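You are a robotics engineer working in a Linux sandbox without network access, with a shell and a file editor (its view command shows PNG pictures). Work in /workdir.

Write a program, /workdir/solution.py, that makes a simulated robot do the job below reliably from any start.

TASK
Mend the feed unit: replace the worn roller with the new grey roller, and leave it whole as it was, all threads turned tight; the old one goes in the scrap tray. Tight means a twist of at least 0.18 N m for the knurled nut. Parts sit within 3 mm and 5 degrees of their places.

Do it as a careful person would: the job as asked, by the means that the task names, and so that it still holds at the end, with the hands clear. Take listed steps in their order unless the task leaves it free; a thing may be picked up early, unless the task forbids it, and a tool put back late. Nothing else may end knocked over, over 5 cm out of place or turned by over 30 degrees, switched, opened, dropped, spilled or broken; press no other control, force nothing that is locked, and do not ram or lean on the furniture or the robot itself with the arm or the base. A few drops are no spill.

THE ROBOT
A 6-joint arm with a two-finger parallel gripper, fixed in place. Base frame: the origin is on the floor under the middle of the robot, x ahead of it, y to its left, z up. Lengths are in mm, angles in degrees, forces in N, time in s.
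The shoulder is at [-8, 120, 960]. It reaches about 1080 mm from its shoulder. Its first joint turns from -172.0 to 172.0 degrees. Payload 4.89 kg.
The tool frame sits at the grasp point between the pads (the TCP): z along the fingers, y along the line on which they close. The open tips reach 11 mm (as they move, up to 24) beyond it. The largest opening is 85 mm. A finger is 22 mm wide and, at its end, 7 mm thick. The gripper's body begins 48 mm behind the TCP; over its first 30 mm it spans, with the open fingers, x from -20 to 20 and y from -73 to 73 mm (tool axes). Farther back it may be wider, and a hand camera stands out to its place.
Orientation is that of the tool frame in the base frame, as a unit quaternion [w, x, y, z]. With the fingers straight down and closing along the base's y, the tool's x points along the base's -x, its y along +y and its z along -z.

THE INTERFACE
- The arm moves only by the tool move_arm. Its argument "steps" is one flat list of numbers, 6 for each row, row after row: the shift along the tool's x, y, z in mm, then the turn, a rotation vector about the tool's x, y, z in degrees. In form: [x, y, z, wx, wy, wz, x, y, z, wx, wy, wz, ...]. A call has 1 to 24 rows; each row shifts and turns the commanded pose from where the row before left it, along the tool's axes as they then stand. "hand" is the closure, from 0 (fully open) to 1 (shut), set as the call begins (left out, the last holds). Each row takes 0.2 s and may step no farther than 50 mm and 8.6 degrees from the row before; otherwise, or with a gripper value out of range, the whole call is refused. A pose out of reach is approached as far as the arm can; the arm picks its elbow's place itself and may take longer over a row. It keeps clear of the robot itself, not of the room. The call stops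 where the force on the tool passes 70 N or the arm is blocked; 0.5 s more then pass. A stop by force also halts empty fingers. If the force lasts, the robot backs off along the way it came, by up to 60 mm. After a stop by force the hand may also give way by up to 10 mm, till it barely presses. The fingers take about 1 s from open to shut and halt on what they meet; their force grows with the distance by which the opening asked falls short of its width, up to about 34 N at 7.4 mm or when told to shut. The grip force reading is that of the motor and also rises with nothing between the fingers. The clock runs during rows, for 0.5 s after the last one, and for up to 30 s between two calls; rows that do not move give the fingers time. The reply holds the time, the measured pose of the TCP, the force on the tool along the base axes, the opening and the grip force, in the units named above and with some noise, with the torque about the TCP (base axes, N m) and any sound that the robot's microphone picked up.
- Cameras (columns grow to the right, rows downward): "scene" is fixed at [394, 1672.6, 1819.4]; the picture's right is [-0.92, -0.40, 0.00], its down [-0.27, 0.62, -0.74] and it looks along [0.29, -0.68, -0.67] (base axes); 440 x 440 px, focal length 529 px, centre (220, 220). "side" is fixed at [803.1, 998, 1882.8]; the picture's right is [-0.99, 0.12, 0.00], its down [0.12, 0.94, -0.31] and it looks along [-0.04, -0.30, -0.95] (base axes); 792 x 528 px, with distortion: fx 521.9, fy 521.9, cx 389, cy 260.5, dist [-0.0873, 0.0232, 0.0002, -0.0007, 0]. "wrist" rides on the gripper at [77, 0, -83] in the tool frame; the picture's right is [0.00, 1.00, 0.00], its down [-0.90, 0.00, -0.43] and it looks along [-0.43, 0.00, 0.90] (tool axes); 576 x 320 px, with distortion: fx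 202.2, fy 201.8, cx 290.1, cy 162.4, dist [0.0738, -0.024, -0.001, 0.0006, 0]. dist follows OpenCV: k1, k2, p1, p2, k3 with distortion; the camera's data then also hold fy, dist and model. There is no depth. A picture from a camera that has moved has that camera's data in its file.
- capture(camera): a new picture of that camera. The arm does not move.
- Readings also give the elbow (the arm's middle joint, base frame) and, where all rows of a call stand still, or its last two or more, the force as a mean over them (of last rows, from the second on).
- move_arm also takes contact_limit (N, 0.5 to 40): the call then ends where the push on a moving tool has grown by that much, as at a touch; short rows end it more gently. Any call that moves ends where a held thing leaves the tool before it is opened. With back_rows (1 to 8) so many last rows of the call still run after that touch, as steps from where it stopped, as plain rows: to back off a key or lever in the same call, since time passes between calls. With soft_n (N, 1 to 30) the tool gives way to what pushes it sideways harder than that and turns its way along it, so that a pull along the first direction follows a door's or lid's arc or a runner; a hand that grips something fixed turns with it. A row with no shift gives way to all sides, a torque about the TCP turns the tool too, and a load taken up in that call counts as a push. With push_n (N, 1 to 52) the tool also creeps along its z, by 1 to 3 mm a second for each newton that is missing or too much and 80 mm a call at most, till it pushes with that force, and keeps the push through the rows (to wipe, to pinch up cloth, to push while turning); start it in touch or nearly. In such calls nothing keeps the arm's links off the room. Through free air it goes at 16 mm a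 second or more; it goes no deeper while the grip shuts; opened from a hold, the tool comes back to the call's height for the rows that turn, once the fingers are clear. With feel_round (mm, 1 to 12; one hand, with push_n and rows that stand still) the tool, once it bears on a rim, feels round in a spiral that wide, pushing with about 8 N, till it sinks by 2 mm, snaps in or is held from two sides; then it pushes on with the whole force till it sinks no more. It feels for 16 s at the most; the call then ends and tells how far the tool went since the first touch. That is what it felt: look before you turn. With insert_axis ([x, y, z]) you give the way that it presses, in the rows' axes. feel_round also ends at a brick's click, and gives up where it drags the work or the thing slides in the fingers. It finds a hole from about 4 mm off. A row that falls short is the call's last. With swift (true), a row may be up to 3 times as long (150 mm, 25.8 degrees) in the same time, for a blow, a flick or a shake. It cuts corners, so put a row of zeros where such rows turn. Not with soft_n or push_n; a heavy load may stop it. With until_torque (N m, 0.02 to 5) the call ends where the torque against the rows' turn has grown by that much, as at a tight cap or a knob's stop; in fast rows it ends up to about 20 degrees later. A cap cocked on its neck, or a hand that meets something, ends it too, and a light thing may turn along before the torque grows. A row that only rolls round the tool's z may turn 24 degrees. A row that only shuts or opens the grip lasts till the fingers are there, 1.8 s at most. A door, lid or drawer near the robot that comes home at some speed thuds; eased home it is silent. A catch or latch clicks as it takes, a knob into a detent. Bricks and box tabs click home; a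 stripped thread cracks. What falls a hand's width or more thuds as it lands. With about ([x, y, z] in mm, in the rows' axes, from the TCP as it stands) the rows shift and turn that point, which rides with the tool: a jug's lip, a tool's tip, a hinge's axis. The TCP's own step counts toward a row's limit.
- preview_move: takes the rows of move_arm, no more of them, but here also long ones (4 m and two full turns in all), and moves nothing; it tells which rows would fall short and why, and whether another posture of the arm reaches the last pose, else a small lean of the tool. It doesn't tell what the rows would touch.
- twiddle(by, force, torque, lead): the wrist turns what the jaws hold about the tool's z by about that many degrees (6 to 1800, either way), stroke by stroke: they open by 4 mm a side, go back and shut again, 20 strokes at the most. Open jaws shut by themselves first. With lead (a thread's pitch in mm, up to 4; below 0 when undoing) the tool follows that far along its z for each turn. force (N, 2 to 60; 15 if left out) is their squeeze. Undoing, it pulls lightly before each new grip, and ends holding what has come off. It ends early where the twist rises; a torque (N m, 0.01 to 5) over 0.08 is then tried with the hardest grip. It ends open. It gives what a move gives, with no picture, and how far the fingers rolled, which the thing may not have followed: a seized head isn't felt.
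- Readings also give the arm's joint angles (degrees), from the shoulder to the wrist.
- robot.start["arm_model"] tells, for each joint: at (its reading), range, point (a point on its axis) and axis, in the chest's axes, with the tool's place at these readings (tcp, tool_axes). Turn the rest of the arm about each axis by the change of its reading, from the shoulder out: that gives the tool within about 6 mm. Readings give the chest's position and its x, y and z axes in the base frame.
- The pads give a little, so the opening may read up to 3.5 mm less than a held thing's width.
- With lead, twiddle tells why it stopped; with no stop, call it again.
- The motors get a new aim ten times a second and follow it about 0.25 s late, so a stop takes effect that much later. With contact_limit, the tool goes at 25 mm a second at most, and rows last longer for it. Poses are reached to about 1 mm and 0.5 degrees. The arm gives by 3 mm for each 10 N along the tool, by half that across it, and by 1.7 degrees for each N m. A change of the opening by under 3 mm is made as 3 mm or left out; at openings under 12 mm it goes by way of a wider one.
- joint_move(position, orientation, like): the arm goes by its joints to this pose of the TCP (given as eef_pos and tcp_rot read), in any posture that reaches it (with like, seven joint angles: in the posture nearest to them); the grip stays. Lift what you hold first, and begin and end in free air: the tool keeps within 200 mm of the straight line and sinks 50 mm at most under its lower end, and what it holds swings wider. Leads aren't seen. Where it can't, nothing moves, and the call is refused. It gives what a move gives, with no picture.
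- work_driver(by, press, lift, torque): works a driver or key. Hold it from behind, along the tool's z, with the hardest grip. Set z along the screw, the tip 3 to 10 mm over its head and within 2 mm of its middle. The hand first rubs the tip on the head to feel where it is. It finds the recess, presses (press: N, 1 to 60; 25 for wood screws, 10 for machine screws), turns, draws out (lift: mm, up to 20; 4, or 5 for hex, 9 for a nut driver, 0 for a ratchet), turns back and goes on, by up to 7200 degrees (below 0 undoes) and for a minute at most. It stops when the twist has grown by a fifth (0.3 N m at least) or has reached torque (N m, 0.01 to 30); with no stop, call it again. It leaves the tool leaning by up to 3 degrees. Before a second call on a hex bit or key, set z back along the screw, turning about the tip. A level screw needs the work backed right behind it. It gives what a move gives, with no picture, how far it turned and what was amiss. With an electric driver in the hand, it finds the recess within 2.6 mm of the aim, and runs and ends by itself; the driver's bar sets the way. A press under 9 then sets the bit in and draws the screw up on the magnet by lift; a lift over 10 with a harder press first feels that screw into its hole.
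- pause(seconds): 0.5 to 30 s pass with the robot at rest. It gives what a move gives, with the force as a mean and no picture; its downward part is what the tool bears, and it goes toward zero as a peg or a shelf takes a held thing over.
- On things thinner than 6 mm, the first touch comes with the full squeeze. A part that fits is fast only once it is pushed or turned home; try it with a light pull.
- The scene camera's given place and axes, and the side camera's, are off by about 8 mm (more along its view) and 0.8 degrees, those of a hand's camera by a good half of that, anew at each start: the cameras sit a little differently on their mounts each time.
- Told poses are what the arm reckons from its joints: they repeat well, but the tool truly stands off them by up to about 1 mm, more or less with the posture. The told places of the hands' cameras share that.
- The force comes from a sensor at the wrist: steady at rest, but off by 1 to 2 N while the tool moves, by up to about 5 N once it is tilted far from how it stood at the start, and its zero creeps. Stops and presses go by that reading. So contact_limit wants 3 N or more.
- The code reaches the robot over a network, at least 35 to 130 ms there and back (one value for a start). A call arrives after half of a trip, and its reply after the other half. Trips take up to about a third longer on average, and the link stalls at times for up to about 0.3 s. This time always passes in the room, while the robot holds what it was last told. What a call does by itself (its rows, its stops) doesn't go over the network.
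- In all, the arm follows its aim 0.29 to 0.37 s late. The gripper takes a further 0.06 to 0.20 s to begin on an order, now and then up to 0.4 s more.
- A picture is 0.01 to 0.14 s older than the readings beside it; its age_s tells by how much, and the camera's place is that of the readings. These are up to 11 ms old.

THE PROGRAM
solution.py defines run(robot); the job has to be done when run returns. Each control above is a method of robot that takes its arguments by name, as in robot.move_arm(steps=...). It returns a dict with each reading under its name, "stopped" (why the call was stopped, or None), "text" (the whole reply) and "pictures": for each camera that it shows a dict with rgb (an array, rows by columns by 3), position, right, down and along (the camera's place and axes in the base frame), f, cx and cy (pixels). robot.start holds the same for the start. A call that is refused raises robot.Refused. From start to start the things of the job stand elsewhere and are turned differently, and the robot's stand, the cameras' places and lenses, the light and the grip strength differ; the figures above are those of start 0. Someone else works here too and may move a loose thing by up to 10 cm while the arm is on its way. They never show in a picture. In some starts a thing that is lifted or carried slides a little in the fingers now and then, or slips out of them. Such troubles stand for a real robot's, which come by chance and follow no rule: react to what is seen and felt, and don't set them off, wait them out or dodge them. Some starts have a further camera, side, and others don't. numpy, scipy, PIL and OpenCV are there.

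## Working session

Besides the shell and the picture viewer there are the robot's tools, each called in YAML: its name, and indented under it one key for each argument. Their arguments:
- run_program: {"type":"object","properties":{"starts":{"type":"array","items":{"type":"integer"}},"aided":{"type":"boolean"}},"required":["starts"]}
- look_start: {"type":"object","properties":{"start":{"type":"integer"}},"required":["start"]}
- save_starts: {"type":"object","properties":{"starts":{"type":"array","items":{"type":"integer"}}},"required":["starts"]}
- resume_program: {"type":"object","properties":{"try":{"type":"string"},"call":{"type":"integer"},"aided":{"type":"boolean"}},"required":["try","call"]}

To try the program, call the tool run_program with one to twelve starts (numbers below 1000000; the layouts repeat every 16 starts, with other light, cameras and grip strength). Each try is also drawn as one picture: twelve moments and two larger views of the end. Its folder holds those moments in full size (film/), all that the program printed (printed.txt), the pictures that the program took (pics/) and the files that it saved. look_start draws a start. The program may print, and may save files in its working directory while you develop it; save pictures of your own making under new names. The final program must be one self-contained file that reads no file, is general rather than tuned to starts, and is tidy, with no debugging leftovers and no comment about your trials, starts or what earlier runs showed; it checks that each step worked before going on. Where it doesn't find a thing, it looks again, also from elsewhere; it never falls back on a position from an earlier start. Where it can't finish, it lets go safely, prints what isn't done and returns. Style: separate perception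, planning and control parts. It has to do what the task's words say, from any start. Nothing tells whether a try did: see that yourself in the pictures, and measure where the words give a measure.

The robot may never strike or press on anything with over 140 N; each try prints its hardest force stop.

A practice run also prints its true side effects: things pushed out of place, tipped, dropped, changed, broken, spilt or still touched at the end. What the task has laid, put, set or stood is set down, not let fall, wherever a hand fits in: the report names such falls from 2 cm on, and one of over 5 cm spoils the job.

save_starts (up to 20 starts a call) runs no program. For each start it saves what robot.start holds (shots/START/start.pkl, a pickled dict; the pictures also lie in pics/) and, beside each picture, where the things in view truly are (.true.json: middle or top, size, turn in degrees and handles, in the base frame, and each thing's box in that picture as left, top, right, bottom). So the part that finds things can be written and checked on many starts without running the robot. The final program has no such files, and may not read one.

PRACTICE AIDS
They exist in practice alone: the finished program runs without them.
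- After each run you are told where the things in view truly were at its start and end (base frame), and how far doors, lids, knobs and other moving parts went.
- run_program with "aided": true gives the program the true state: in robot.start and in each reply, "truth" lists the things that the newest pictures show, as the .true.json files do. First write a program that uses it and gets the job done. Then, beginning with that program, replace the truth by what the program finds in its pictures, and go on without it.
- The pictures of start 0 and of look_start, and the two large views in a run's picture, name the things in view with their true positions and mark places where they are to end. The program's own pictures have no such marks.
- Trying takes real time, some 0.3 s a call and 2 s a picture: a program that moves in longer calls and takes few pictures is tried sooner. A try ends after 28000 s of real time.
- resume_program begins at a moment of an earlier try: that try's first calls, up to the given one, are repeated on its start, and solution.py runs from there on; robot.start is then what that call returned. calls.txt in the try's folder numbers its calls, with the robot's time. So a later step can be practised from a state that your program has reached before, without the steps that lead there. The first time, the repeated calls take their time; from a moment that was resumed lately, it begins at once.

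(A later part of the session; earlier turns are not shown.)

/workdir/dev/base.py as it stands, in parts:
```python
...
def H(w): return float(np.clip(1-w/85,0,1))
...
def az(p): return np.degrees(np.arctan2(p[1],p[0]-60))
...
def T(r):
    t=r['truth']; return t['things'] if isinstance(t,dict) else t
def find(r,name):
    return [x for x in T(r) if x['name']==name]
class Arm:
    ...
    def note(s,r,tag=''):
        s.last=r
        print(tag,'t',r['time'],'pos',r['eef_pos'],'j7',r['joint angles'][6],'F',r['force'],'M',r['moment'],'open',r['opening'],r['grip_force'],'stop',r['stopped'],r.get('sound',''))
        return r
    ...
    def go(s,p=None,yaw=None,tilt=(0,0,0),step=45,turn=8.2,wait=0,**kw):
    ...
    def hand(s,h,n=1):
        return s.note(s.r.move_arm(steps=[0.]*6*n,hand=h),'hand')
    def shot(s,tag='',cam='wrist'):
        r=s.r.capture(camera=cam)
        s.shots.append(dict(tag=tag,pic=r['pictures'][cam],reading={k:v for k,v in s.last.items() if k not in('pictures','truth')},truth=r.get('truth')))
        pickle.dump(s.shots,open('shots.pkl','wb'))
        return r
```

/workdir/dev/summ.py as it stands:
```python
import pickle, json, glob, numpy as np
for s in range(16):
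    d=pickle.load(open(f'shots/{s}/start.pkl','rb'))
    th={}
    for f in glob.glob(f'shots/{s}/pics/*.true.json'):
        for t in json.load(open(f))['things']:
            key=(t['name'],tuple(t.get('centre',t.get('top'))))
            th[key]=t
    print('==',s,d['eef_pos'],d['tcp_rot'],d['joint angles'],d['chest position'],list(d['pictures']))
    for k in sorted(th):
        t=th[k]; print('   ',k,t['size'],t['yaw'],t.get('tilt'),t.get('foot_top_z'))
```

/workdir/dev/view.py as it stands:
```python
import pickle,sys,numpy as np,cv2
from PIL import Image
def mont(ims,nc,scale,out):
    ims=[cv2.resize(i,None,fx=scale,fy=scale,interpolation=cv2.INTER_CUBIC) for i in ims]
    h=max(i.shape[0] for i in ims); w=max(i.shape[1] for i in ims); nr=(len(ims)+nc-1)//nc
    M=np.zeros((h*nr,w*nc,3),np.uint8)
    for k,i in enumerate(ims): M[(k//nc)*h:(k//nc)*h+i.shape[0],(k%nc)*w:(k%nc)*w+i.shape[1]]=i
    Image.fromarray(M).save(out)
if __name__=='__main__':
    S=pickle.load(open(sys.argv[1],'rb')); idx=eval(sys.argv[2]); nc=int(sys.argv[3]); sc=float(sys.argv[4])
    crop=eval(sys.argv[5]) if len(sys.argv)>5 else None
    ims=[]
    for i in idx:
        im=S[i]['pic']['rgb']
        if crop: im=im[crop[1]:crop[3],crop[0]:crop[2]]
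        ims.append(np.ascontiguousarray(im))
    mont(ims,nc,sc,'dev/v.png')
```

```bash
cd /workdir; python3 dev/summ.py | tail -48; python3 - <<'E'
import pickle,glob,sys,numpy as np
sys.path.insert(0,'dev')
from view import mont
ims=[]
for f in sorted(glob.glob('runs/009_*/shots.pkl')):
    S=pickle.load(open(f,'rb')); print(f,[s['tag'] for s in S])
    ims.append(S[0]['pic']['rgb'])
mont(ims,2,1.6,'dev/v.png')
E
```

```text
== 11 [617.3, -15.0, 1101.9] [0.0, 0.0, 1.0, 0.0] [-15.4, 6.9, 0.0, 88.6, 95.5, 90.0, -15.4] [0.0, -0.2, 959.8] ['scene', 'wrist', 'side']
    ('bridge plate', (678.0, 588.0, 869.0)) [130.0, 24.0, 9.0] -85.0 0 [865.0, 874.0]
    ('drive gear', (678.0, 588.0, 807.0)) [45.0, 45.0, 10.0] -85.0 0 [802.0, 812.0]
    ('feed unit', (678.0, 588.0, 831.0)) [144.0, 84.0, 102.0] -85.0 0 [780.0, 882.0]
    ('grey roller', (835.0, 507.0, 800.0)) [36.0, 36.0, 40.0] 161.0 0 [780.0, 820.0]
    ('knurled nut', (674.0, 640.0, 881.0)) [26.0, 26.0, 14.0] -85.0 0 [874.0, 888.0]
    ('knurled nut', (682.0, 536.0, 881.0)) [26.0, 26.0, 14.0] -85.0 0 [874.0, 888.0]
    ('scrap', (873.0, 360.0, 784.0)) [124.0, 94.0] -36.0 None None
    ('worn roller', (678.0, 588.0, 832.0)) [36.0, 36.0, 40.0] -85.0 0 [812.0, 852.0]
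== 12 [191.5, 498.7, 1058.9] [0.0, 0.0, 1.0, 0.0] [60.2, 2.0, 0.0, 100.3, 102.4, 90.0, 60.2] [-0.1, 0.0, 960.0] ['scene', 'wrist', 'side']
    ('brass bush', (616.0, 624.0, 858.0)) [22.0, 22.0, 12.0] -39.0 0 [852.0, 864.0]
    ('bridge plate', (616.0, 624.0, 869.0)) [130.0, 24.0, 9.0] -39.0 0 [865.0, 874.0]
    ('drive gear', (616.0, 624.0, 807.0)) [45.0, 45.0, 10.0] -39.0 0 [802.0, 812.0]
    ('feed unit', (616.0, 624.0, 831.0)) [144.0, 84.0, 102.0] -39.0 0 [780.0, 882.0]
    ('feed unit leaflet', (309.0, 827.0, 913.0)) [420.0, 193.0, 265.0] -40.0 0 [780.0, 1045.0]
    ('grey roller', (692.0, 497.0, 800.0)) [36.0, 36.0, 40.0] 138.0 0 [780.0, 820.0]
    ('knurled nut', (575.0, 657.0, 881.0)) [26.0, 26.0, 14.0] -39.0 0 [874.0, 888.0]
    ('knurled nut', (656.0, 592.0, 881.0)) [26.0, 26.0, 14.0] -39.0 0 [874.0, 888.0]
    ('scrap', (831.0, 320.0, 784.0)) [124.0, 94.0] -25.0 None None
    ('worn roller', (616.0, 624.0, 832.0)) [36.0, 36.0, 40.0] -39.0 0 [812.0, 852.0]
== 13 [43.2, 434.0, 1131.2] [-0.001, 0.0, 1.0, -0.001] [74.2, -10.6, 0.0, 101.2, 90.5, 89.9, 74.2] [-0.1, 0.1, 959.9] ['scene', 'wrist', 'side']
    ('bridge plate', (633.0, 651.0, 869.0)) [130.0, 24.0, 9.0] -2.0 0 [865.0, 874.0]
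    ('drive gear', (633.0, 651.0, 807.0)) [45.0, 45.0, 10.0] -2.0 0 [802.0, 812.0]
    ('feed unit', (633.0, 651.0, 831.0)) [144.0, 84.0, 102.0] -2.0 0 [780.0, 882.0]
    ('grey roller', (704.0, 507.0, 800.0)) [36.0, 36.0, 40.0] 158.0 0 [780.0, 820.0]
    ('knurled nut', (581.0, 653.0, 881.0)) [26.0, 26.0, 14.0] -2.0 0 [874.0, 888.0]
    ('knurled nut', (685.0, 649.0, 881.0)) [26.0, 26.0, 14.0] -2.0 0 [874.0, 888.0]
    ('scrap', (758.0, 357.0, 784.0)) [124.0, 94.0] -70.0 None None
    ('worn roller', (633.0, 651.0, 832.0)) [36.0, 36.0, 40.0] -2.0 0 [812.0, 852.0]
== 14 [328.8, 477.7, 1117.3] [0.0, 0.001, 1.0, 0.0] [46.5, 5.4, 0.0, 88.1, 93.5, 90.0, 46.6] [0.0, 0.0, 960.1] ['scene', 'wrist', 'side']
    ('brass bush', (648.0, 502.0, 858.0)) [22.0, 22.0, 12.0] -57.0 0 [852.0, 864.0]
    ('bridge plate', (648.0, 502.0, 869.0)) [130.0, 24.0, 9.0] -57.0 0 [865.0, 874.0]
    ('drive gear', (648.0, 502.0, 807.0)) [45.0, 45.0, 10.0] -57.0 0 [802.0, 812.0]
    ('feed unit', (648.0, 502.0, 831.0)) [144.0, 84.0, 102.0] -57.0 0 [780.0, 882.0]
    ('grey roller', (737.0, 564.0, 800.0)) [36.0, 36.0, 40.0] 153.0 0 [780.0, 820.0]
    ('knurled nut', (619.0, 545.0, 881.0)) [26.0, 26.0, 14.0] -57.0 0 [874.0, 888.0]
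    ('knurled nut', (676.0, 458.0, 881.0)) [26.0, 26.0, 14.0] -57.0 0 [874.0, 888.0]
    ('scrap', (810.0, 430.0, 784.0)) [124.0, 94.0] -39.0 None None
    ('worn roller', (648.0, 502.0, 832.0)) [36.0, 36.0, 40.0] -57.0 0 [812.0, 852.0]
== 15 [358.7, 316.8, 1071.7] [-0.001, 0.0, 1.0, -0.001] [28.8, -9.7, 0.0, 109.2, 99.4, 90.1, 28.8] [0.1, 0.0, 960.1] ['scene', 'wrist', 'side']
    ('bridge plate', (635.0, 507.0, 869.0)) [130.0, 24.0, 9.0] -63.0 0 [865.0, 874.0]
    ('drive gear', (635.0, 507.0, 807.0)) [45.0, 45.0, 10.0] -63.0 0 [802.0, 812.0]
    ('feed unit', (635.0, 507.0, 831.0)) [144.0, 84.0, 102.0] -63.0 0 [780.0, 882.0]
    ('grey roller', (725.0, 405.0, 800.0)) [36.0, 36.0, 40.0] 130.0 0 [780.0, 820.0]
    ('knurled nut', (611.0, 553.0, 881.0)) [26.0, 26.0, 14.0] -63.0 0 [874.0, 888.0]
    ('knurled nut', (659.0, 461.0, 881.0)) [26.0, 26.0, 14.0] -63.0 0 [874.0, 888.0]
    ('scrap', (772.0, 271.0, 784.0)) [124.0, 94.0] -58.0 None None
    ('worn roller', (635.0, 507.0, 832.0)) [36.0, 36.0, 40.0] -63.0 0 [812.0, 852.0]
runs/009_start16/shots.pkl ['high', 'stereo', 'stereo', 'stereo', 'stereo', 'stereo', 'stereo', 'cal', 'cal', 'cal', 'close', 'close', 'hover', 'lift', 'carried', 'hover', 'lift', 'carried', 'hover', 'lift', 'carried', 'dropped', 'dropped']
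runs/009_start17/shots.pkl ['high', 'stereo', 'stereo', 'stereo', 'stereo', 'stereo', 'stereo', 'cal', 'cal', 'cal', 'close', 'close', 'hover', 'lift', 'carried', 'hover', 'lift', 'carried', 'dropped', 'dropped']
runs/009_start19/shots.pkl ['high', 'stereo', 'stereo', 'stereo', 'stereo', 'stereo', 'stereo', 'cal', 'cal', 'cal', 'close', 'close', 'hover', 'lift', 'carried', 'hover', 'lift', 'carried', 'hover', 'lift', 'carried']
runs/009_start20/shots.pkl ['high', 'stereo', 'stereo', 'stereo', 'stereo', 'stereo', 'stereo', 'cal', 'cal', 'cal', 'close', 'close', 'hover', 'lift', 'carried', 'hover', 'lift', 'carried', 'hover', 'lift', 'carried']
runs/009_start21/shots.pkl ['high', 'stereo', 'stereo', 'stereo', 'stereo', 'stereo', 'stereo', 'cal', 'cal', 'cal', 'close', 'close', 'hover', 'lift', 'carried', 'hover', 'lift', 'carried', 'hover', 'lift', 'carried']
runs/009_start22/shots.pkl ['high', 'stereo', 'stereo', 'stereo', 'stereo', 'stereo', 'stereo', 'cal', 'cal', 'cal', 'close', 'close', 'hover', 'hover', 'hover', 'lift', 'carried']
```

View /workdir/dev/v.png

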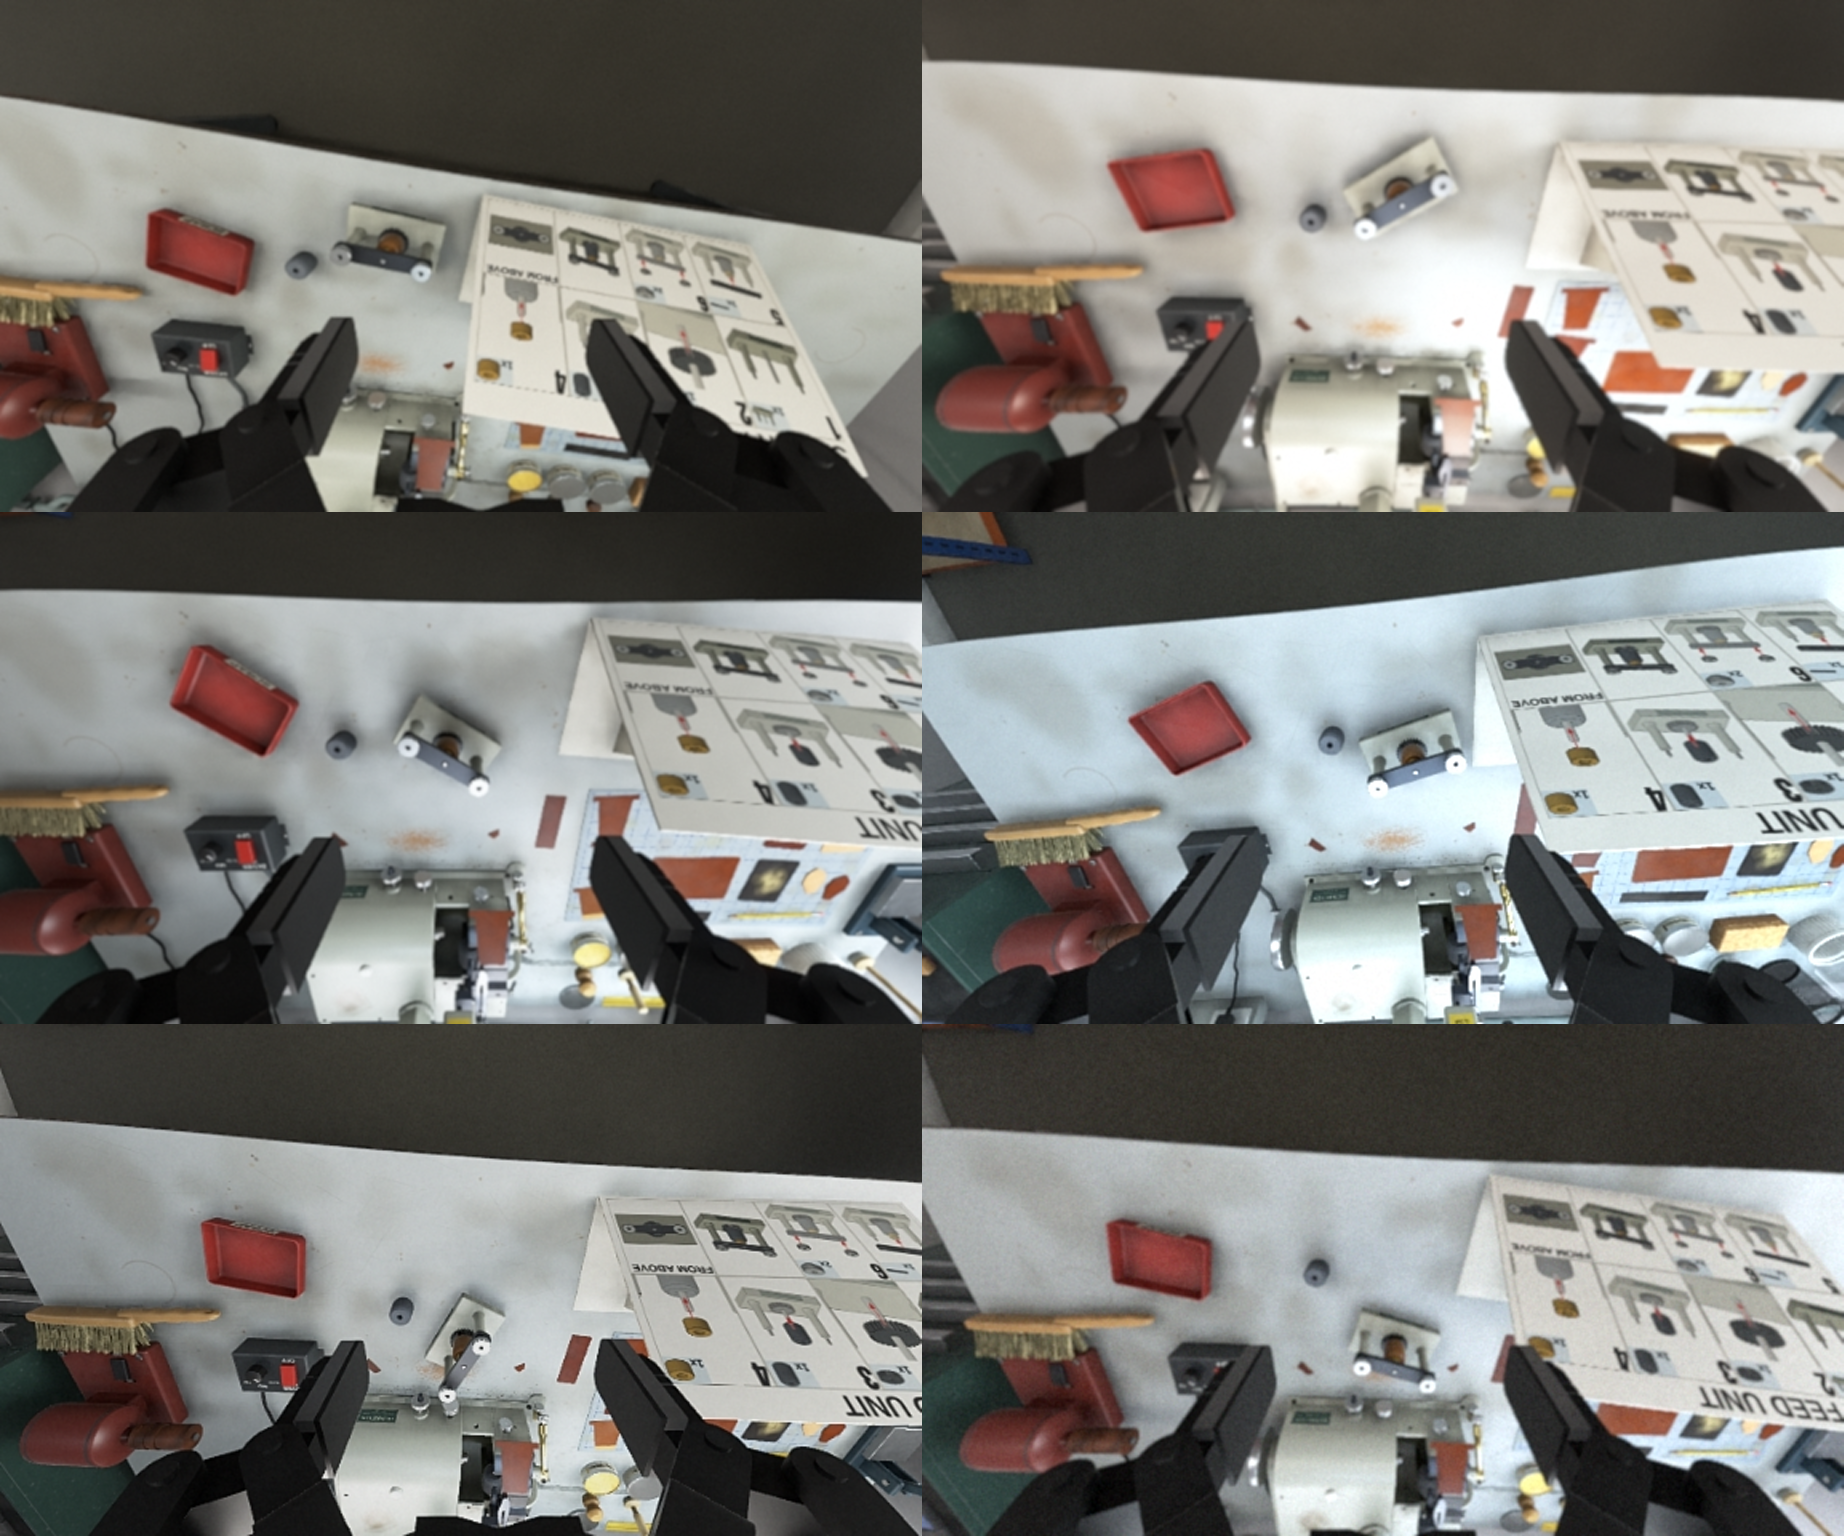

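```bash
cd /workdir; python3 dev/view.py runs/009_start21/shots.pkl "[1,4,6,7,8,9,10,11,12,13]" 3 1.1
```

```text
(no output)
```

View /workdir/dev/v.png

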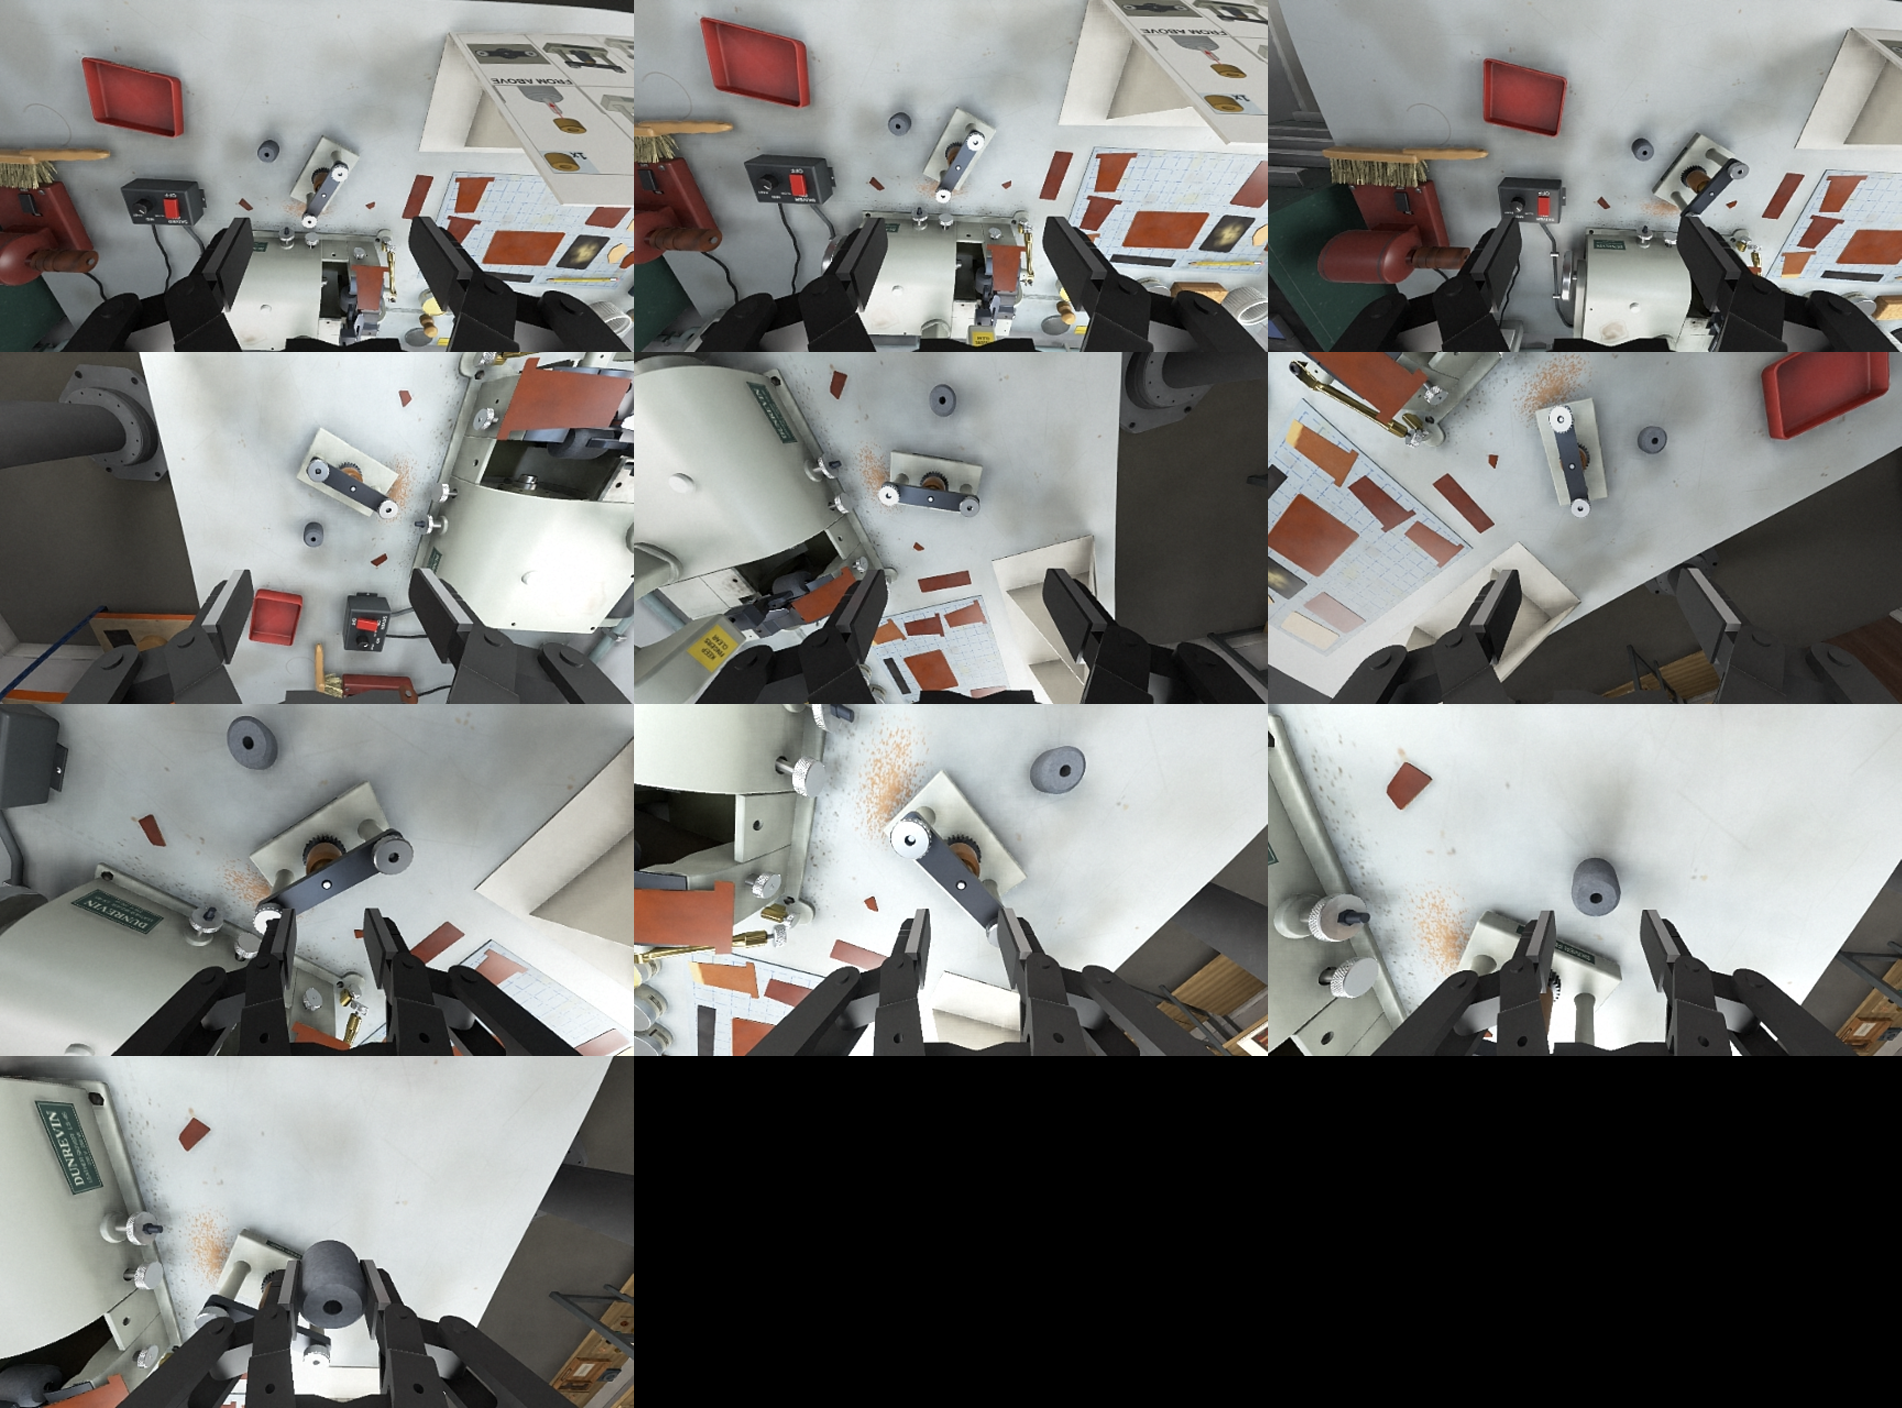

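```bash
cd /workdir; tail -12 runs/008_start0/calls.txt | cut -c1-260; tail -25 runs/008_start0/printed.txt | cut -c1-220; ls runs/008_start0
```

```text
325 514.5 s move_arm
326 515.4 s move_arm
327 516.4 s move_arm
328 517.3 s move_arm
329 518.2 s move_arm
330 519.4 s move_arm
331 519.4 s capture
332 520.7 s move_arm
333 521.7 s move_arm
334 521.7 s capture
335 524.3 s move_arm
336 524.3 s capture
roll 2 t 505.2 pos [613.7, 483.6, 897.7] rot [-0.001, 0.002, 1.0, 0.001] F [0.2, 0.2, -0.1] M [-0.06, 0.04, 0.06] open 24.8 34.0 stop None []
roll 2 t 506.1 pos [613.7, 483.7, 897.7] rot [-0.001, 0.019, 1.0, 0.001] F [-1.2, 0.6, 0.3] M [-0.09, -0.17, 0.07] open 24.8 34.4 stop None []
roll 2 t 507.0 pos [613.7, 483.7, 897.7] rot [-0.001, 0.036, 0.999, 0.001] F [-0.6, 0.6, 0.1] M [-0.11, -0.07, 0.07] open 24.8 33.3 stop None []
roll 2 t 508.0 pos [613.7, 483.7, 897.7] rot [-0.001, 0.054, 0.999, 0.001] F [-0.1, 0.4, -0.2] M [-0.06, -0.02, 0.07] open 24.8 33.6 stop None []
roll 2 t 508.9 pos [613.8, 483.7, 897.7] rot [-0.001, 0.071, 0.997, 0.001] F [-0.2, 0.6, 0.4] M [-0.1, -0.04, 0.07] open 24.8 33.6 stop None []
roll 2 t 509.8 pos [613.8, 483.7, 897.7] rot [-0.001, 0.088, 0.996, 0.001] F [0.2, 1.0, 0.2] M [-0.16, 0.02, 0.08] open 24.8 33.3 stop None []
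roll 2 t 510.8 pos [613.8, 483.7, 897.7] rot [-0.001, 0.106, 0.994, 0.001] F [0.1, 0.9, 0.3] M [-0.15, 0.02, 0.09] open 24.8 34.1 stop None []
roll 2 t 511.7 pos [613.8, 483.8, 897.7] rot [-0.002, 0.124, 0.992, 0.001] F [0.2, 1.2, 0.2] M [-0.17, 0.03, 0.08] open 24.8 33.3 stop None []
roll 2 t 512.6 pos [613.8, 483.8, 897.7] rot [-0.002, 0.14, 0.99, 0.001] F [-0.6, 0.1, 0.5] M [-0.03, -0.08, 0.09] open 24.8 33.6 stop None []
roll 2 t 513.6 pos [613.8, 483.8, 897.7] rot [-0.001, 0.158, 0.987, 0.002] F [-0.1, -0.1, 0.4] M [0.01, -0.02, 0.09] open 24.8 33.7 stop None []
roll 2 t 514.5 pos [613.8, 483.8, 897.7] rot [-0.001, 0.175, 0.985, 0.002] F [-0.3, -0.1, 0.4] M [-0.01, -0.05, 0.09] open 24.8 33.9 stop None []
roll 2 t 515.4 pos [613.8, 483.8, 897.7] rot [-0.002, 0.192, 0.981, 0.002] F [-0.2, 0.1, 0.3] M [0.0, -0.03, 0.09] open 24.8 33.7 stop None []
roll 2 t 516.4 pos [613.8, 483.8, 897.7] rot [-0.001, 0.21, 0.978, 0.002] F [0.1, 0.8, 0.9] M [-0.15, 0.04, 0.04] open 24.8 33.7 stop None []
roll 2 t 517.3 pos [613.8, 483.8, 897.7] rot [-0.001, 0.227, 0.974, 0.002] F [-0.4, 0.7, 0.2] M [-0.09, -0.07, 0.02] open 24.8 33.8 stop None []
roll 2 t 518.2 pos [613.8, 483.8, 897.7] rot [-0.001, 0.243, 0.97, 0.002] F [-0.9, 0.5, 0.5] M [-0.11, -0.15, 0.08] open 24.8 33.6 stop None []
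roll 2 t 519.4 pos [613.8, 483.9, 897.7] rot [-0.001, 0.26, 0.966, 0.002] F [-0.8, 0.3, 0.1] M [-0.08, -0.14, 0.1] open 24.8 33.8 stop None []
# tight 10
   T [('feed un', [581.0, 523.0, 831.0], -49.0, 0), ('grey ro', [581.0, 523.0, 832.0], 150.0, 0), ('brass b', [581.0, 523.0, 858.0], -61.0, 0), ('bridge ', [580.0, 523.0, 869.0], -50.0, 0), ('knurled', [720.0, 340.0, 787
hand t 520.7 pos [613.8, 483.9, 897.6] rot [-0.001, 0.26, 0.965, 0.002] F [-1.2, 0.3, 0.1] M [-0.08, -0.15, 0.0] open 36.1 0.1 stop None []
go [614.8 483.9 930. ] t 521.7 pos [614.5, 484.1, 929.8] rot [-0.001, 0.26, 0.965, 0.002] F [-1.1, 0.5, -0.8] M [-0.1, -0.14, 0.0] open 36.1 0.1 stop None []
# tight 11
   T [('feed un', [581.0, 523.0, 831.0], -49.0, 0), ('grey ro', [581.0, 523.0, 832.0], 150.0, 0), ('brass b', [581.0, 523.0, 858.0], -61.0, 0), ('bridge ', [580.0, 523.0, 869.0], -50.0, 0), ('knurled', [720.0, 340.0, 787
go [580.8 523.3 930. ] t 524.3 pos [580.9, 523.4, 930.3] rot [-0.001, -0.35, 0.937, 0.001] F [-0.5, 0.3, 0.1] M [-0.06, -0.07, -0.02] open 36.1 0.0 stop None []
# end 12
   T [('feed un', [581.0, 523.0, 831.0], -49.0, 0), ('grey ro', [581.0, 523.0, 832.0], 150.0, 0), ('brass b', [581.0, 523.0, 858.0], -61.0, 0), ('bridge ', [580.0, 523.0, 869.0], -50.0, 0), ('knurled', [720.0, 340.0, 787
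calls.txt
film
film.png
pics
printed.txt
shots.pkl
solution.py
```

```bash
cd /workdir; cat dev/base.py > solution.py; cat >> solution.py <<'E'
def run(robot):
    a=Arm(robot); log=[]
    P=np.array([613.8,483.8,0])
    def at(z): return P+[0,0,z]
    a.go(at(930),180,hand=H(36)); a.go(at(900.0))
    done=False
    for s in range(4):
        a.hand(1.)
        y=180
        for k in range(36):
            y-=5; r=a.go(None,y,wait=0)
            m=r['moment'][2]; log.append((s,y,m,r['force']))
            if m>0.14 and not done:
                done=True
            if m>0.75 or 'crack' in r['text']: break
        else:
            a.hand(H(36)); a.go(at(900.0-0.4*(s+1)),180); 
            if done: break
            continue
        break
    for k in range(3): r=robot.pause(seconds=0.5); log.append(('p',0,r['moment'][2],r['force']))
    a.hand(H(36)); a.go(at(930)); r=a.shot('end')
    print([(x['name'],x['centre'],x['yaw']) for x in T(r) if 'centre' in x])
    print(' '.join('%s:%d:%.2f'%l[:3] for l in log))
E
```

```text
(no output)
```

resume_program:
  try: "008_start0"
  call: 336
  aided: true

```text
start 0: the program crashed; ended at 698 s after 164 calls; force stops 0; side effects: none; picture: runs/010_start0/film.png
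truly, at the start (base frame, mm): feed unit middle [581.0, 523.0, 831.0], turned -49.0 degrees; drive gear middle [581.0, 523.0, 807.0], turned -49.0 degrees; grey roller middle [726.0, 470.0, 800.0], turned 150.0 degrees; brass bush middle [581.0, 523.0, 858.0], turned -49.0 degrees; bridge plate middle [581.0, 523.0, 869.0], turned -49.0 degrees; knurled nut middle [547.0, 563.0, 881.0], turned -49.0 degrees; knurled nut middle [615.0, 484.0, 881.0], turned -49.0 degrees; worn roller middle [581.0, 523.0, 832.0], turned -49.0 degrees; scrap top [837.0, 369.0, 784.0], turned -60.0 degrees; feed unit leaflet middle [359.0, 768.0, 913.0], turned -47.0 degrees; scrap tray middle [837.0, 369.0, 794.0], turned -60.0 degrees
truly, at the end (base frame, mm): feed unit middle [581.0, 523.0, 831.0], turned -49.0 degrees; drive gear middle [581.0, 523.0, 807.0], turned -49.0 degrees; grey roller middle [581.0, 523.0, 832.0], turned 150.0 degrees; brass bush middle [581.0, 523.0, 858.0], turned -60.0 degrees; bridge plate middle [581.0, 524.0, 869.0], turned -49.0 degrees; knurled nut middle [720.0, 340.0, 787.0], turned -2.0 degrees; knurled nut middle [600.0, 410.0, 787.0], turned -5.0 degrees; worn roller middle [838.0, 370.0, 804.0], turned -49.0 degrees; scrap top [837.0, 369.0, 784.0], turned -60.0 degrees; scrap tray middle [837.0, 369.0, 794.0], turned -60.0 degrees; chestnut leather offcut middle [884.0, 601.0, 781.0], turned -95.0 degrees; tan leather offcut middle [675.0, 788.0, 781.0], turned -15.0 degrees; spindle feed knob middle [857.0, 709.0, 808.0], turned to 0.0 degrees (shut -180.0, open 180.0); wide knurled knob middle [820.0, 752.0, 813.0], turned to 0.0 degrees (shut -180.0, open 180.0); skiver switch middle [958.0, 501.0, 831.0], turned to 9.0 degrees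 (shut 9.0, open -9.0); chestnut trial strip middle [590.0, 838.0, 781.0], turned -49.0 degrees
truly, parts that move: wide knurled knob turns from -180 (shut) to 180 (open) degrees: 0 at the start, 0 to 0 on the way, 0 at the end; spindle feed knob turns from -180 (shut) to 180 (open) degrees: 0 at the start, 0 to 0 on the way, 0 at the end; brown leather turns from 0 (shut) to 80 (open) degrees: 0.6 at the start, 0.6 to 0.6 on the way, 0.6 at the end; skiver switch turns from 9 (shut) to -9 (open) degrees: 9 at the start, 9 to 9 on the way, 9 at the end; speed dial turns from -45 (shut) to 45 (open) degrees: -45 at the start, -45 to -45 on the way, -45 at the end
0] j7 -24.5 F [-0.5, -0.1, -0.3] M [0.0, -0.06, 0.04] open 5.3 32.9 stop None 
go [613.8 483.9 898.8] 50 t 676.5 pos [614.1, 483.5, 899.0] j7 -19.4 F [-0.7, -0.1, -0.1] M [-0.01, -0.04, 0.07] open 5.5 32.8 stop None 
go [613.8 483.9 898.8] 45 t 677.4 pos [614.0, 483.6, 899.0] j7 -14.5 F [-0.5, 0.3, -0.4] M [-0.06, -0.05, 0.05] open 5.5 32.9 stop None 
go [613.8 483.9 898.8] 40 t 678.4 pos [614.0, 483.6, 899.0] j7 -9.4 F [-0.6, 0.6, 0.4] M [-0.1, -0.06, 0.03] open 5.5 32.5 stop None 
go [613.8 483.9 898.8] 35 t 679.3 pos [614.0, 483.6, 899.0] j7 -4.6 F [-0.8, 0.7, 0.7] M [-0.12, -0.09, 0.02] open 5.5 32.9 stop None 
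go [613.8 483.9 898.8] 30 t 680.2 pos [613.9, 483.7, 899.0] j7 0.6 F [-1.0, 0.1, -0.1] M [-0.03, -0.1, 0.0] open 5.5 32.7 stop None 
go [613.8 483.9 898.8] 25 t 681.2 pos [613.9, 483.7, 899.0] j7 5.7 F [-1.0, 0.4, -0.5] M [-0.07, -0.12, 0.05] open 5.3 32.9 stop None 
go [613.8 483.9 898.8] 20 t 682.1 pos [613.9, 483.7, 899.0] j7 10.7 F [-0.3, 0.3, 0.5] M [-0.08, -0.04, 0.08] open 5.5 33.1 stop None 
go [613.8 483.9 898.8] 15 t 683.1 pos [613.9, 483.8, 899.0] j7 15.4 F [-0.6, 0.7, 0.1] M [-0.11, -0.05, 0.04] open 5.5 33.0 stop None 
go [613.8 483.9 898.8] 10 t 684.0 pos [613.9, 483.8, 899.0] j7 20.6 F [-1.0, 1.3, 0.5] M [-0.18, -0.12, 0.05] open 5.5 32.3 stop None 
go [613.8 483.9 898.8] 5 t 685.0 pos [613.9, 483.9, 899.0] j7 25.7 F [-0.6, 0.5, 0.1] M [-0.07, -0.02, 0.03] open 5.5 33.0 stop None 
go [613.8 483.9 898.8] 0 t 686.0 pos [613.9, 483.9, 899.0] j7 30.6 F [-0.6, 0.2, -0.3] M [-0.01, -0.06, 0.02] open 5.5 32.1 stop None 
hand t 687.5 pos [613.9, 483.9, 899.0] j7 30.6 F [-0.5, -0.1, -0.4] M [0.0, -0.05, 0.0] open 36.1 0.1 stop None 
go [613.8 483.8 898.4] 180 t 692.6 pos [613.5, 483.9, 898.4] j7 -149.5 F [-1.0, 0.1, 0.0] M [-0.04, -0.13, -0.01] open 36.1 0.0 stop None 
hand t 696.7 pos [613.5, 483.9, 898.4] j7 -149.5 F [-1.0, 0.1, 0.2] M [-0.04, -0.12, -0.01] open 36.1 0.1 stop None 
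go [613.8 483.8 930. ] 180 t 697.6 pos [613.3, 484.0, 929.6] j7 -149.5 F [-1.0, 0.7, -1.0] M [-0.12, -0.08, -0.01] open 36.1 0.0 stop None 
Traceback (most recent call last):
  File "solution.py", line 77, in run
    print([(x['name'],x['centre'],x['yaw']) for x in T(r) if 'centre' in x])
                                  ~^^^^^^^
KeyError: 'yaw'
```

```bash
cd /workdir; grep -A1 '^# end' runs/008_start0/printed.txt | tail -1; head -8 runs/010_start0/printed.txt | cut -c1-200; cat runs/008_start0/solution.py | sed -n '/^def run/,$p'; head -3 runs/008_start0/calls.txt; wc -l runs/008_start0/calls.txt runs/010_start0/calls.txt; sed -n '330,342p' runs/010_start0/calls.txt
```

```text
   T [('feed un', [581.0, 523.0, 831.0], -49.0, 0), ('grey ro', [581.0, 523.0, 832.0], 150.0, 0), ('brass b', [581.0, 523.0, 858.0], -61.0, 0), ('bridge ', [580.0, 523.0, 869.0], -50.0, 0), ('knurled', [720.0, 340.0, 787.0], -2.0, 0), ('knurled', [614.0, 484.0, 882.0], 75.0, 0), ('worn ro', [838.0, 370.0, 804.0], -49.0, 0)]
go [613.8 483.8 930. ] 180 t 523.4 pos [613.6, 483.5, 929.8] j7 -149.2 F [-0.4, 0.4, -0.1] M [-0.08, -0.04, -0.01] open 36.1 0.1 stop None 
go [613.8 483.8 900. ] 180 t 524.4 pos [613.5, 483.5, 900.2] j7 -149.2 F [-1.2, 0.1, 0.9] M [-0.03, -0.16, 0.0] open 36.1 0.1 stop None 
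hand t 526.0 pos [613.4, 483.9, 900.2] j7 -149.2 F [-1.0, 2.4, 0.3] M [-0.02, -0.13, 0.02] open 5.5 32.6 stop None 
go [613.8 483.8 900. ] 175 t 526.9 pos [613.4, 484.0, 900.2] j7 -144.6 F [-0.4, 1.5, -0.2] M [-0.12, 0.0, 0.05] open 5.3 33.1 stop None 
go [613.8 483.8 900. ] 170 t 528.0 pos [613.2, 484.2, 899.9] j7 -139.5 F [-1.3, 3.4, 0.0] M [-0.03, -0.06, 0.09] open 5.5 32.5 stop None 
go [613.8 483.8 900. ] 165 t 528.9 pos [613.3, 484.2, 899.9] j7 -134.5 F [-0.9, 3.7, -0.3] M [-0.06, -0.07, 0.06] open 5.5 32.5 stop None 
go [613.8 483.8 900. ] 160 t 529.9 pos [613.6, 484.2, 899.9] j7 -129.6 F [-0.5, 2.8, -0.5] M [0.06, 0.0, 0.06] open 5.5 32.8 stop None 
go [613.8 483.8 900. ] 155 t 530.8 pos [614.1, 484.2, 899.8] j7 -124.6 F [-1.3, 3.3, 0.8] M [-0.03, -0.06, 0.05] open 5.5 32.6 stop None 
def run(robot):
    a=Arm(robot); t0=time.time()
    U=np.array([580.8,523.3]); uy=-49.2; ax=np.array([np.cos(np.radians(uy)),np.sin(np.radians(uy))])
    Y=uy+180
    def P(xy,z): return [xy[0],xy[1],z]
    def roll(deg,hand,wait,lead=0,rate=24,**kw):
        n=int(np.ceil(abs(deg)/rate)); rows=[0.]*6*wait+[0,0,lead*deg/360/n,0,0,deg/n]*n
        r=robot.move_arm(steps=rows,hand=hand,**kw); a.note(r,'roll %.0f'%deg)
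        if r['stopped']: a.sync()
        else: a.R=a.R@Rot.from_euler('z',deg,degrees=True).as_matrix(); a.p=a.p+[0,0,-lead*deg/360]
        return r
    def T(tag,names=ALL): print('#',tag,len(a.shots)); tr(a.shot(tag),names)
    def place(xy,z,yaw,w):
        a.go(P(xy,a.p[2]),down(yaw)); a.go(P(xy,z+8)); a.go(P(xy,z-4),step=2,contact_limit=4); a.hand(H(w)); a.go(P(xy,z+30)); T('placed'); a.go(P(xy,930))
    def pick(xy,z,yaw,w,top=930):
        a.go(P(xy,top),down(yaw),hand=H(w+14)); a.go(P(xy,z+30)); T('prepick'); a.go(P(xy,z)); a.hand(1.); T('picked'); a.go(P(xy,z+30),step=8); a.go(P(xy,top)); T('lifted')
    def tol(xy,z0,z1,yaw,offs):
        for o in offs:
            a.go(P(xy+o[:2],z0),down(yaw+o[2])); print('TOL',o); r=a.go(P(xy+o[:2],z1),step=3,contact_limit=6); a.go(P(xy+o[:2],z0),step=8)
    def insert(xy,z0,z1,yaw,w,release=True):
        a.go(P(xy,930),down(yaw)); a.go(P(xy,z0)); T('preins'); r=a.go(P(xy,z1-3),step=3,contact_limit=5); T('ins')
        if r['eef_pos'][2]>z1+2.5:
            r=robot.move_arm(steps=[0.]*12,push_n=10,feel_round=4); a.note(r,'feel'); print(short(r)); a.sync(); T('felt')
            if r['eef_pos'][2]>z1+2.5: raise RuntimeError('miss')
        if release: a.hand(H(w)); a.go(P(xy,930)); T('done')
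    nuts=[U+52*ax,U-52*ax]; spots=[np.array([681.3,379.5]),np.array([720,340.])]
    offs=[np.array(o) for o in ([0,0,0],[0.8,0,0],[0,1.4,0],[-2,0,0],[0,-2.7,0])]
    a.hand(H(38)); a.go(P(U,930),down(Y)); T('plateon')
    for N,S in zip(nuts[:1],spots):
        pick(S,805.6,Y-60,26); a.go(P(N,930),down(199)); tol(N,913,902,199,offs); insert(N,913,905.6,199,0,release=False)
        for k in range(16):
            r=roll(180,1.,3,lead=1,rate=24 if k<10 else 10,until_torque=0.1)
            if r['stopped']: print(r['stopped']); break
            roll(-180,H(34),2)
            e=np.array(P(N,905.6-0.5*(k+1)))-a.last['eef_pos']; print('err',e)
            if k in (0,1,5): T('stroke',('knurled nut','feed unit'))
        T('snug')
        for k in range(25):
            r=roll(2,1.,0)
            if abs(r['moment'][2])>0.45: break
        T('tight'); a.hand(H(36)); a.go(P(N,930)); T('tight')
    a.go(P(U,930),down(Y-90)); T('end')
1 1.8 s move_arm
2 3.7 s move_arm
3 6.0 s move_arm
  336 runs/008_start0/calls.txt
  500 runs/010_start0/calls.txt
  836 total
330 513.2 s move_arm
331 513.2 s capture
332 515.6 s move_arm
333 516.6 s move_arm
334 516.6 s capture
335 519.1 s move_arm
336 519.2 s capture
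337 523.4 s move_arm
338 524.4 s move_arm
339 526.0 s move_arm
340 526.9 s move_arm
341 528.0 s move_arm
342 528.9 s move_arm
```

View /workdir/runs/010_start0/film.png

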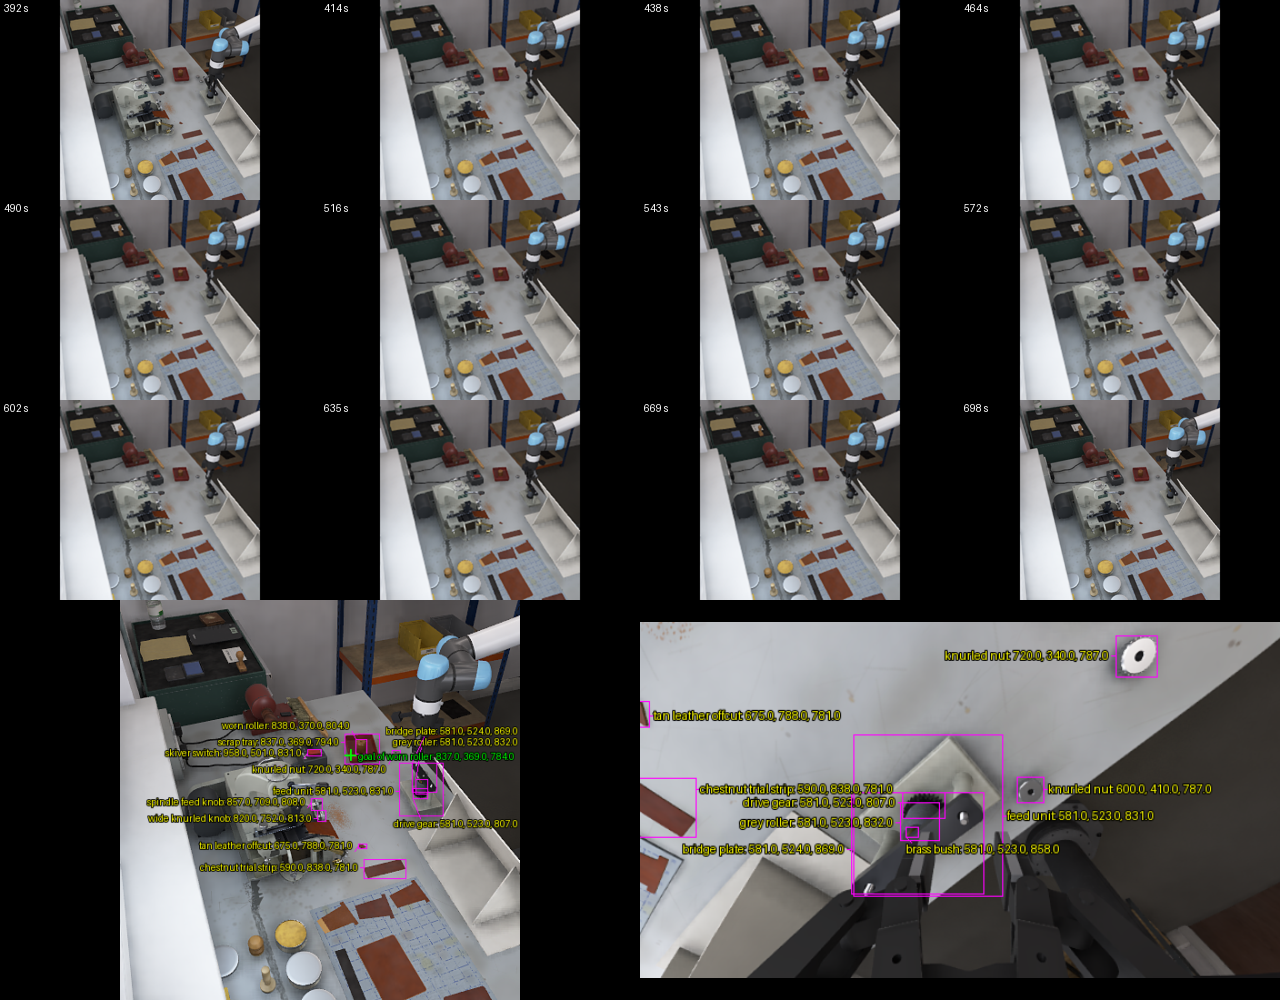

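```bash
cd /workdir; cat dev/base.py | sed 's/^        print(tag,/        if 0: print(tag,/' > solution.py; cat >> solution.py <<'E'
def run(robot):
    a=Arm(robot)
    fast=dict(turn=20,swift=True,step=60)
    N=sorted([np.array(x['centre']) for x in find(robot.start,'knurled nut')],key=lambda n:az(n))[0]
    A=az(N); P=np.array([N[0],N[1],0])
    def at(z): return P+[0,0,z]
    a.go([a.p[0],a.p[1],1100]); a.go(at(1000),A-10,hand=H(36),**fast); a.go(at(930)); a.go(at(900.2))
    # centre by force at two yaws
    for y in (A-10,A+80,A-10,A+80):
        a.go(at(900.2),y,hand=H(36),wait=2); r0=robot.pause(seconds=0.5); a.hand(1.); r=robot.pause(seconds=0.5)
        d=np.array(r['force'])-r0['force']; dp=np.array(r['eef_pos'])-r0['eef_pos']
        print('centre',round(y),np.round(d,1),np.round(dp,2),r['eef_pos'],r0['moment'],r['moment']); P[:2]+=0.15*d[:2]
    a.go(at(900.2),A-10,hand=H(36),wait=2); a.hand(1.)
    log=[]; y=A-10
    for k in range(12):
        y+=3; r=a.go(None,y); log.append('%d:%.2f'%(y-A+10,r['moment'][2]))
    print('undo',' '.join(log)); r=a.go(None,A+120); y=A+120
    a.go(None,A+60); y=A+60; log=[]
    for k in range(50):
        y-=3; r=a.go(None,y); m=r['moment'][2]; log.append('%d:%.2f'%(y-A+10,m))
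        if r['sound']: log.append(str(r['sound']))
        if m>(0.3 if A>42 else 2): break
    print('tight',' '.join(log))
    print([robot.pause(seconds=0.5)['moment'] for k in range(3)], a.last['force'], a.last['tcp_rot'],a.last['grip_force'])
    a.hand(H(36)); print(robot.pause(seconds=0.5)['moment'])
    a.go(None,A+30); a.hand(1.); y=A+30; log=[]
    for k in range(8):
        y+=2; r=a.go(None,y); log.append('%d:%.2f'%(y-A-30,r['moment'][2]))
    print('undo again',' '.join(log))
    a.hand(H(36)); a.go(at(930))
    for y in (A-90,A,A+90):
        a.go(at(1050),y,**fast); a.shot('hand','scene'); a.shot('hand','side')
E
```

```text
(no output)
```

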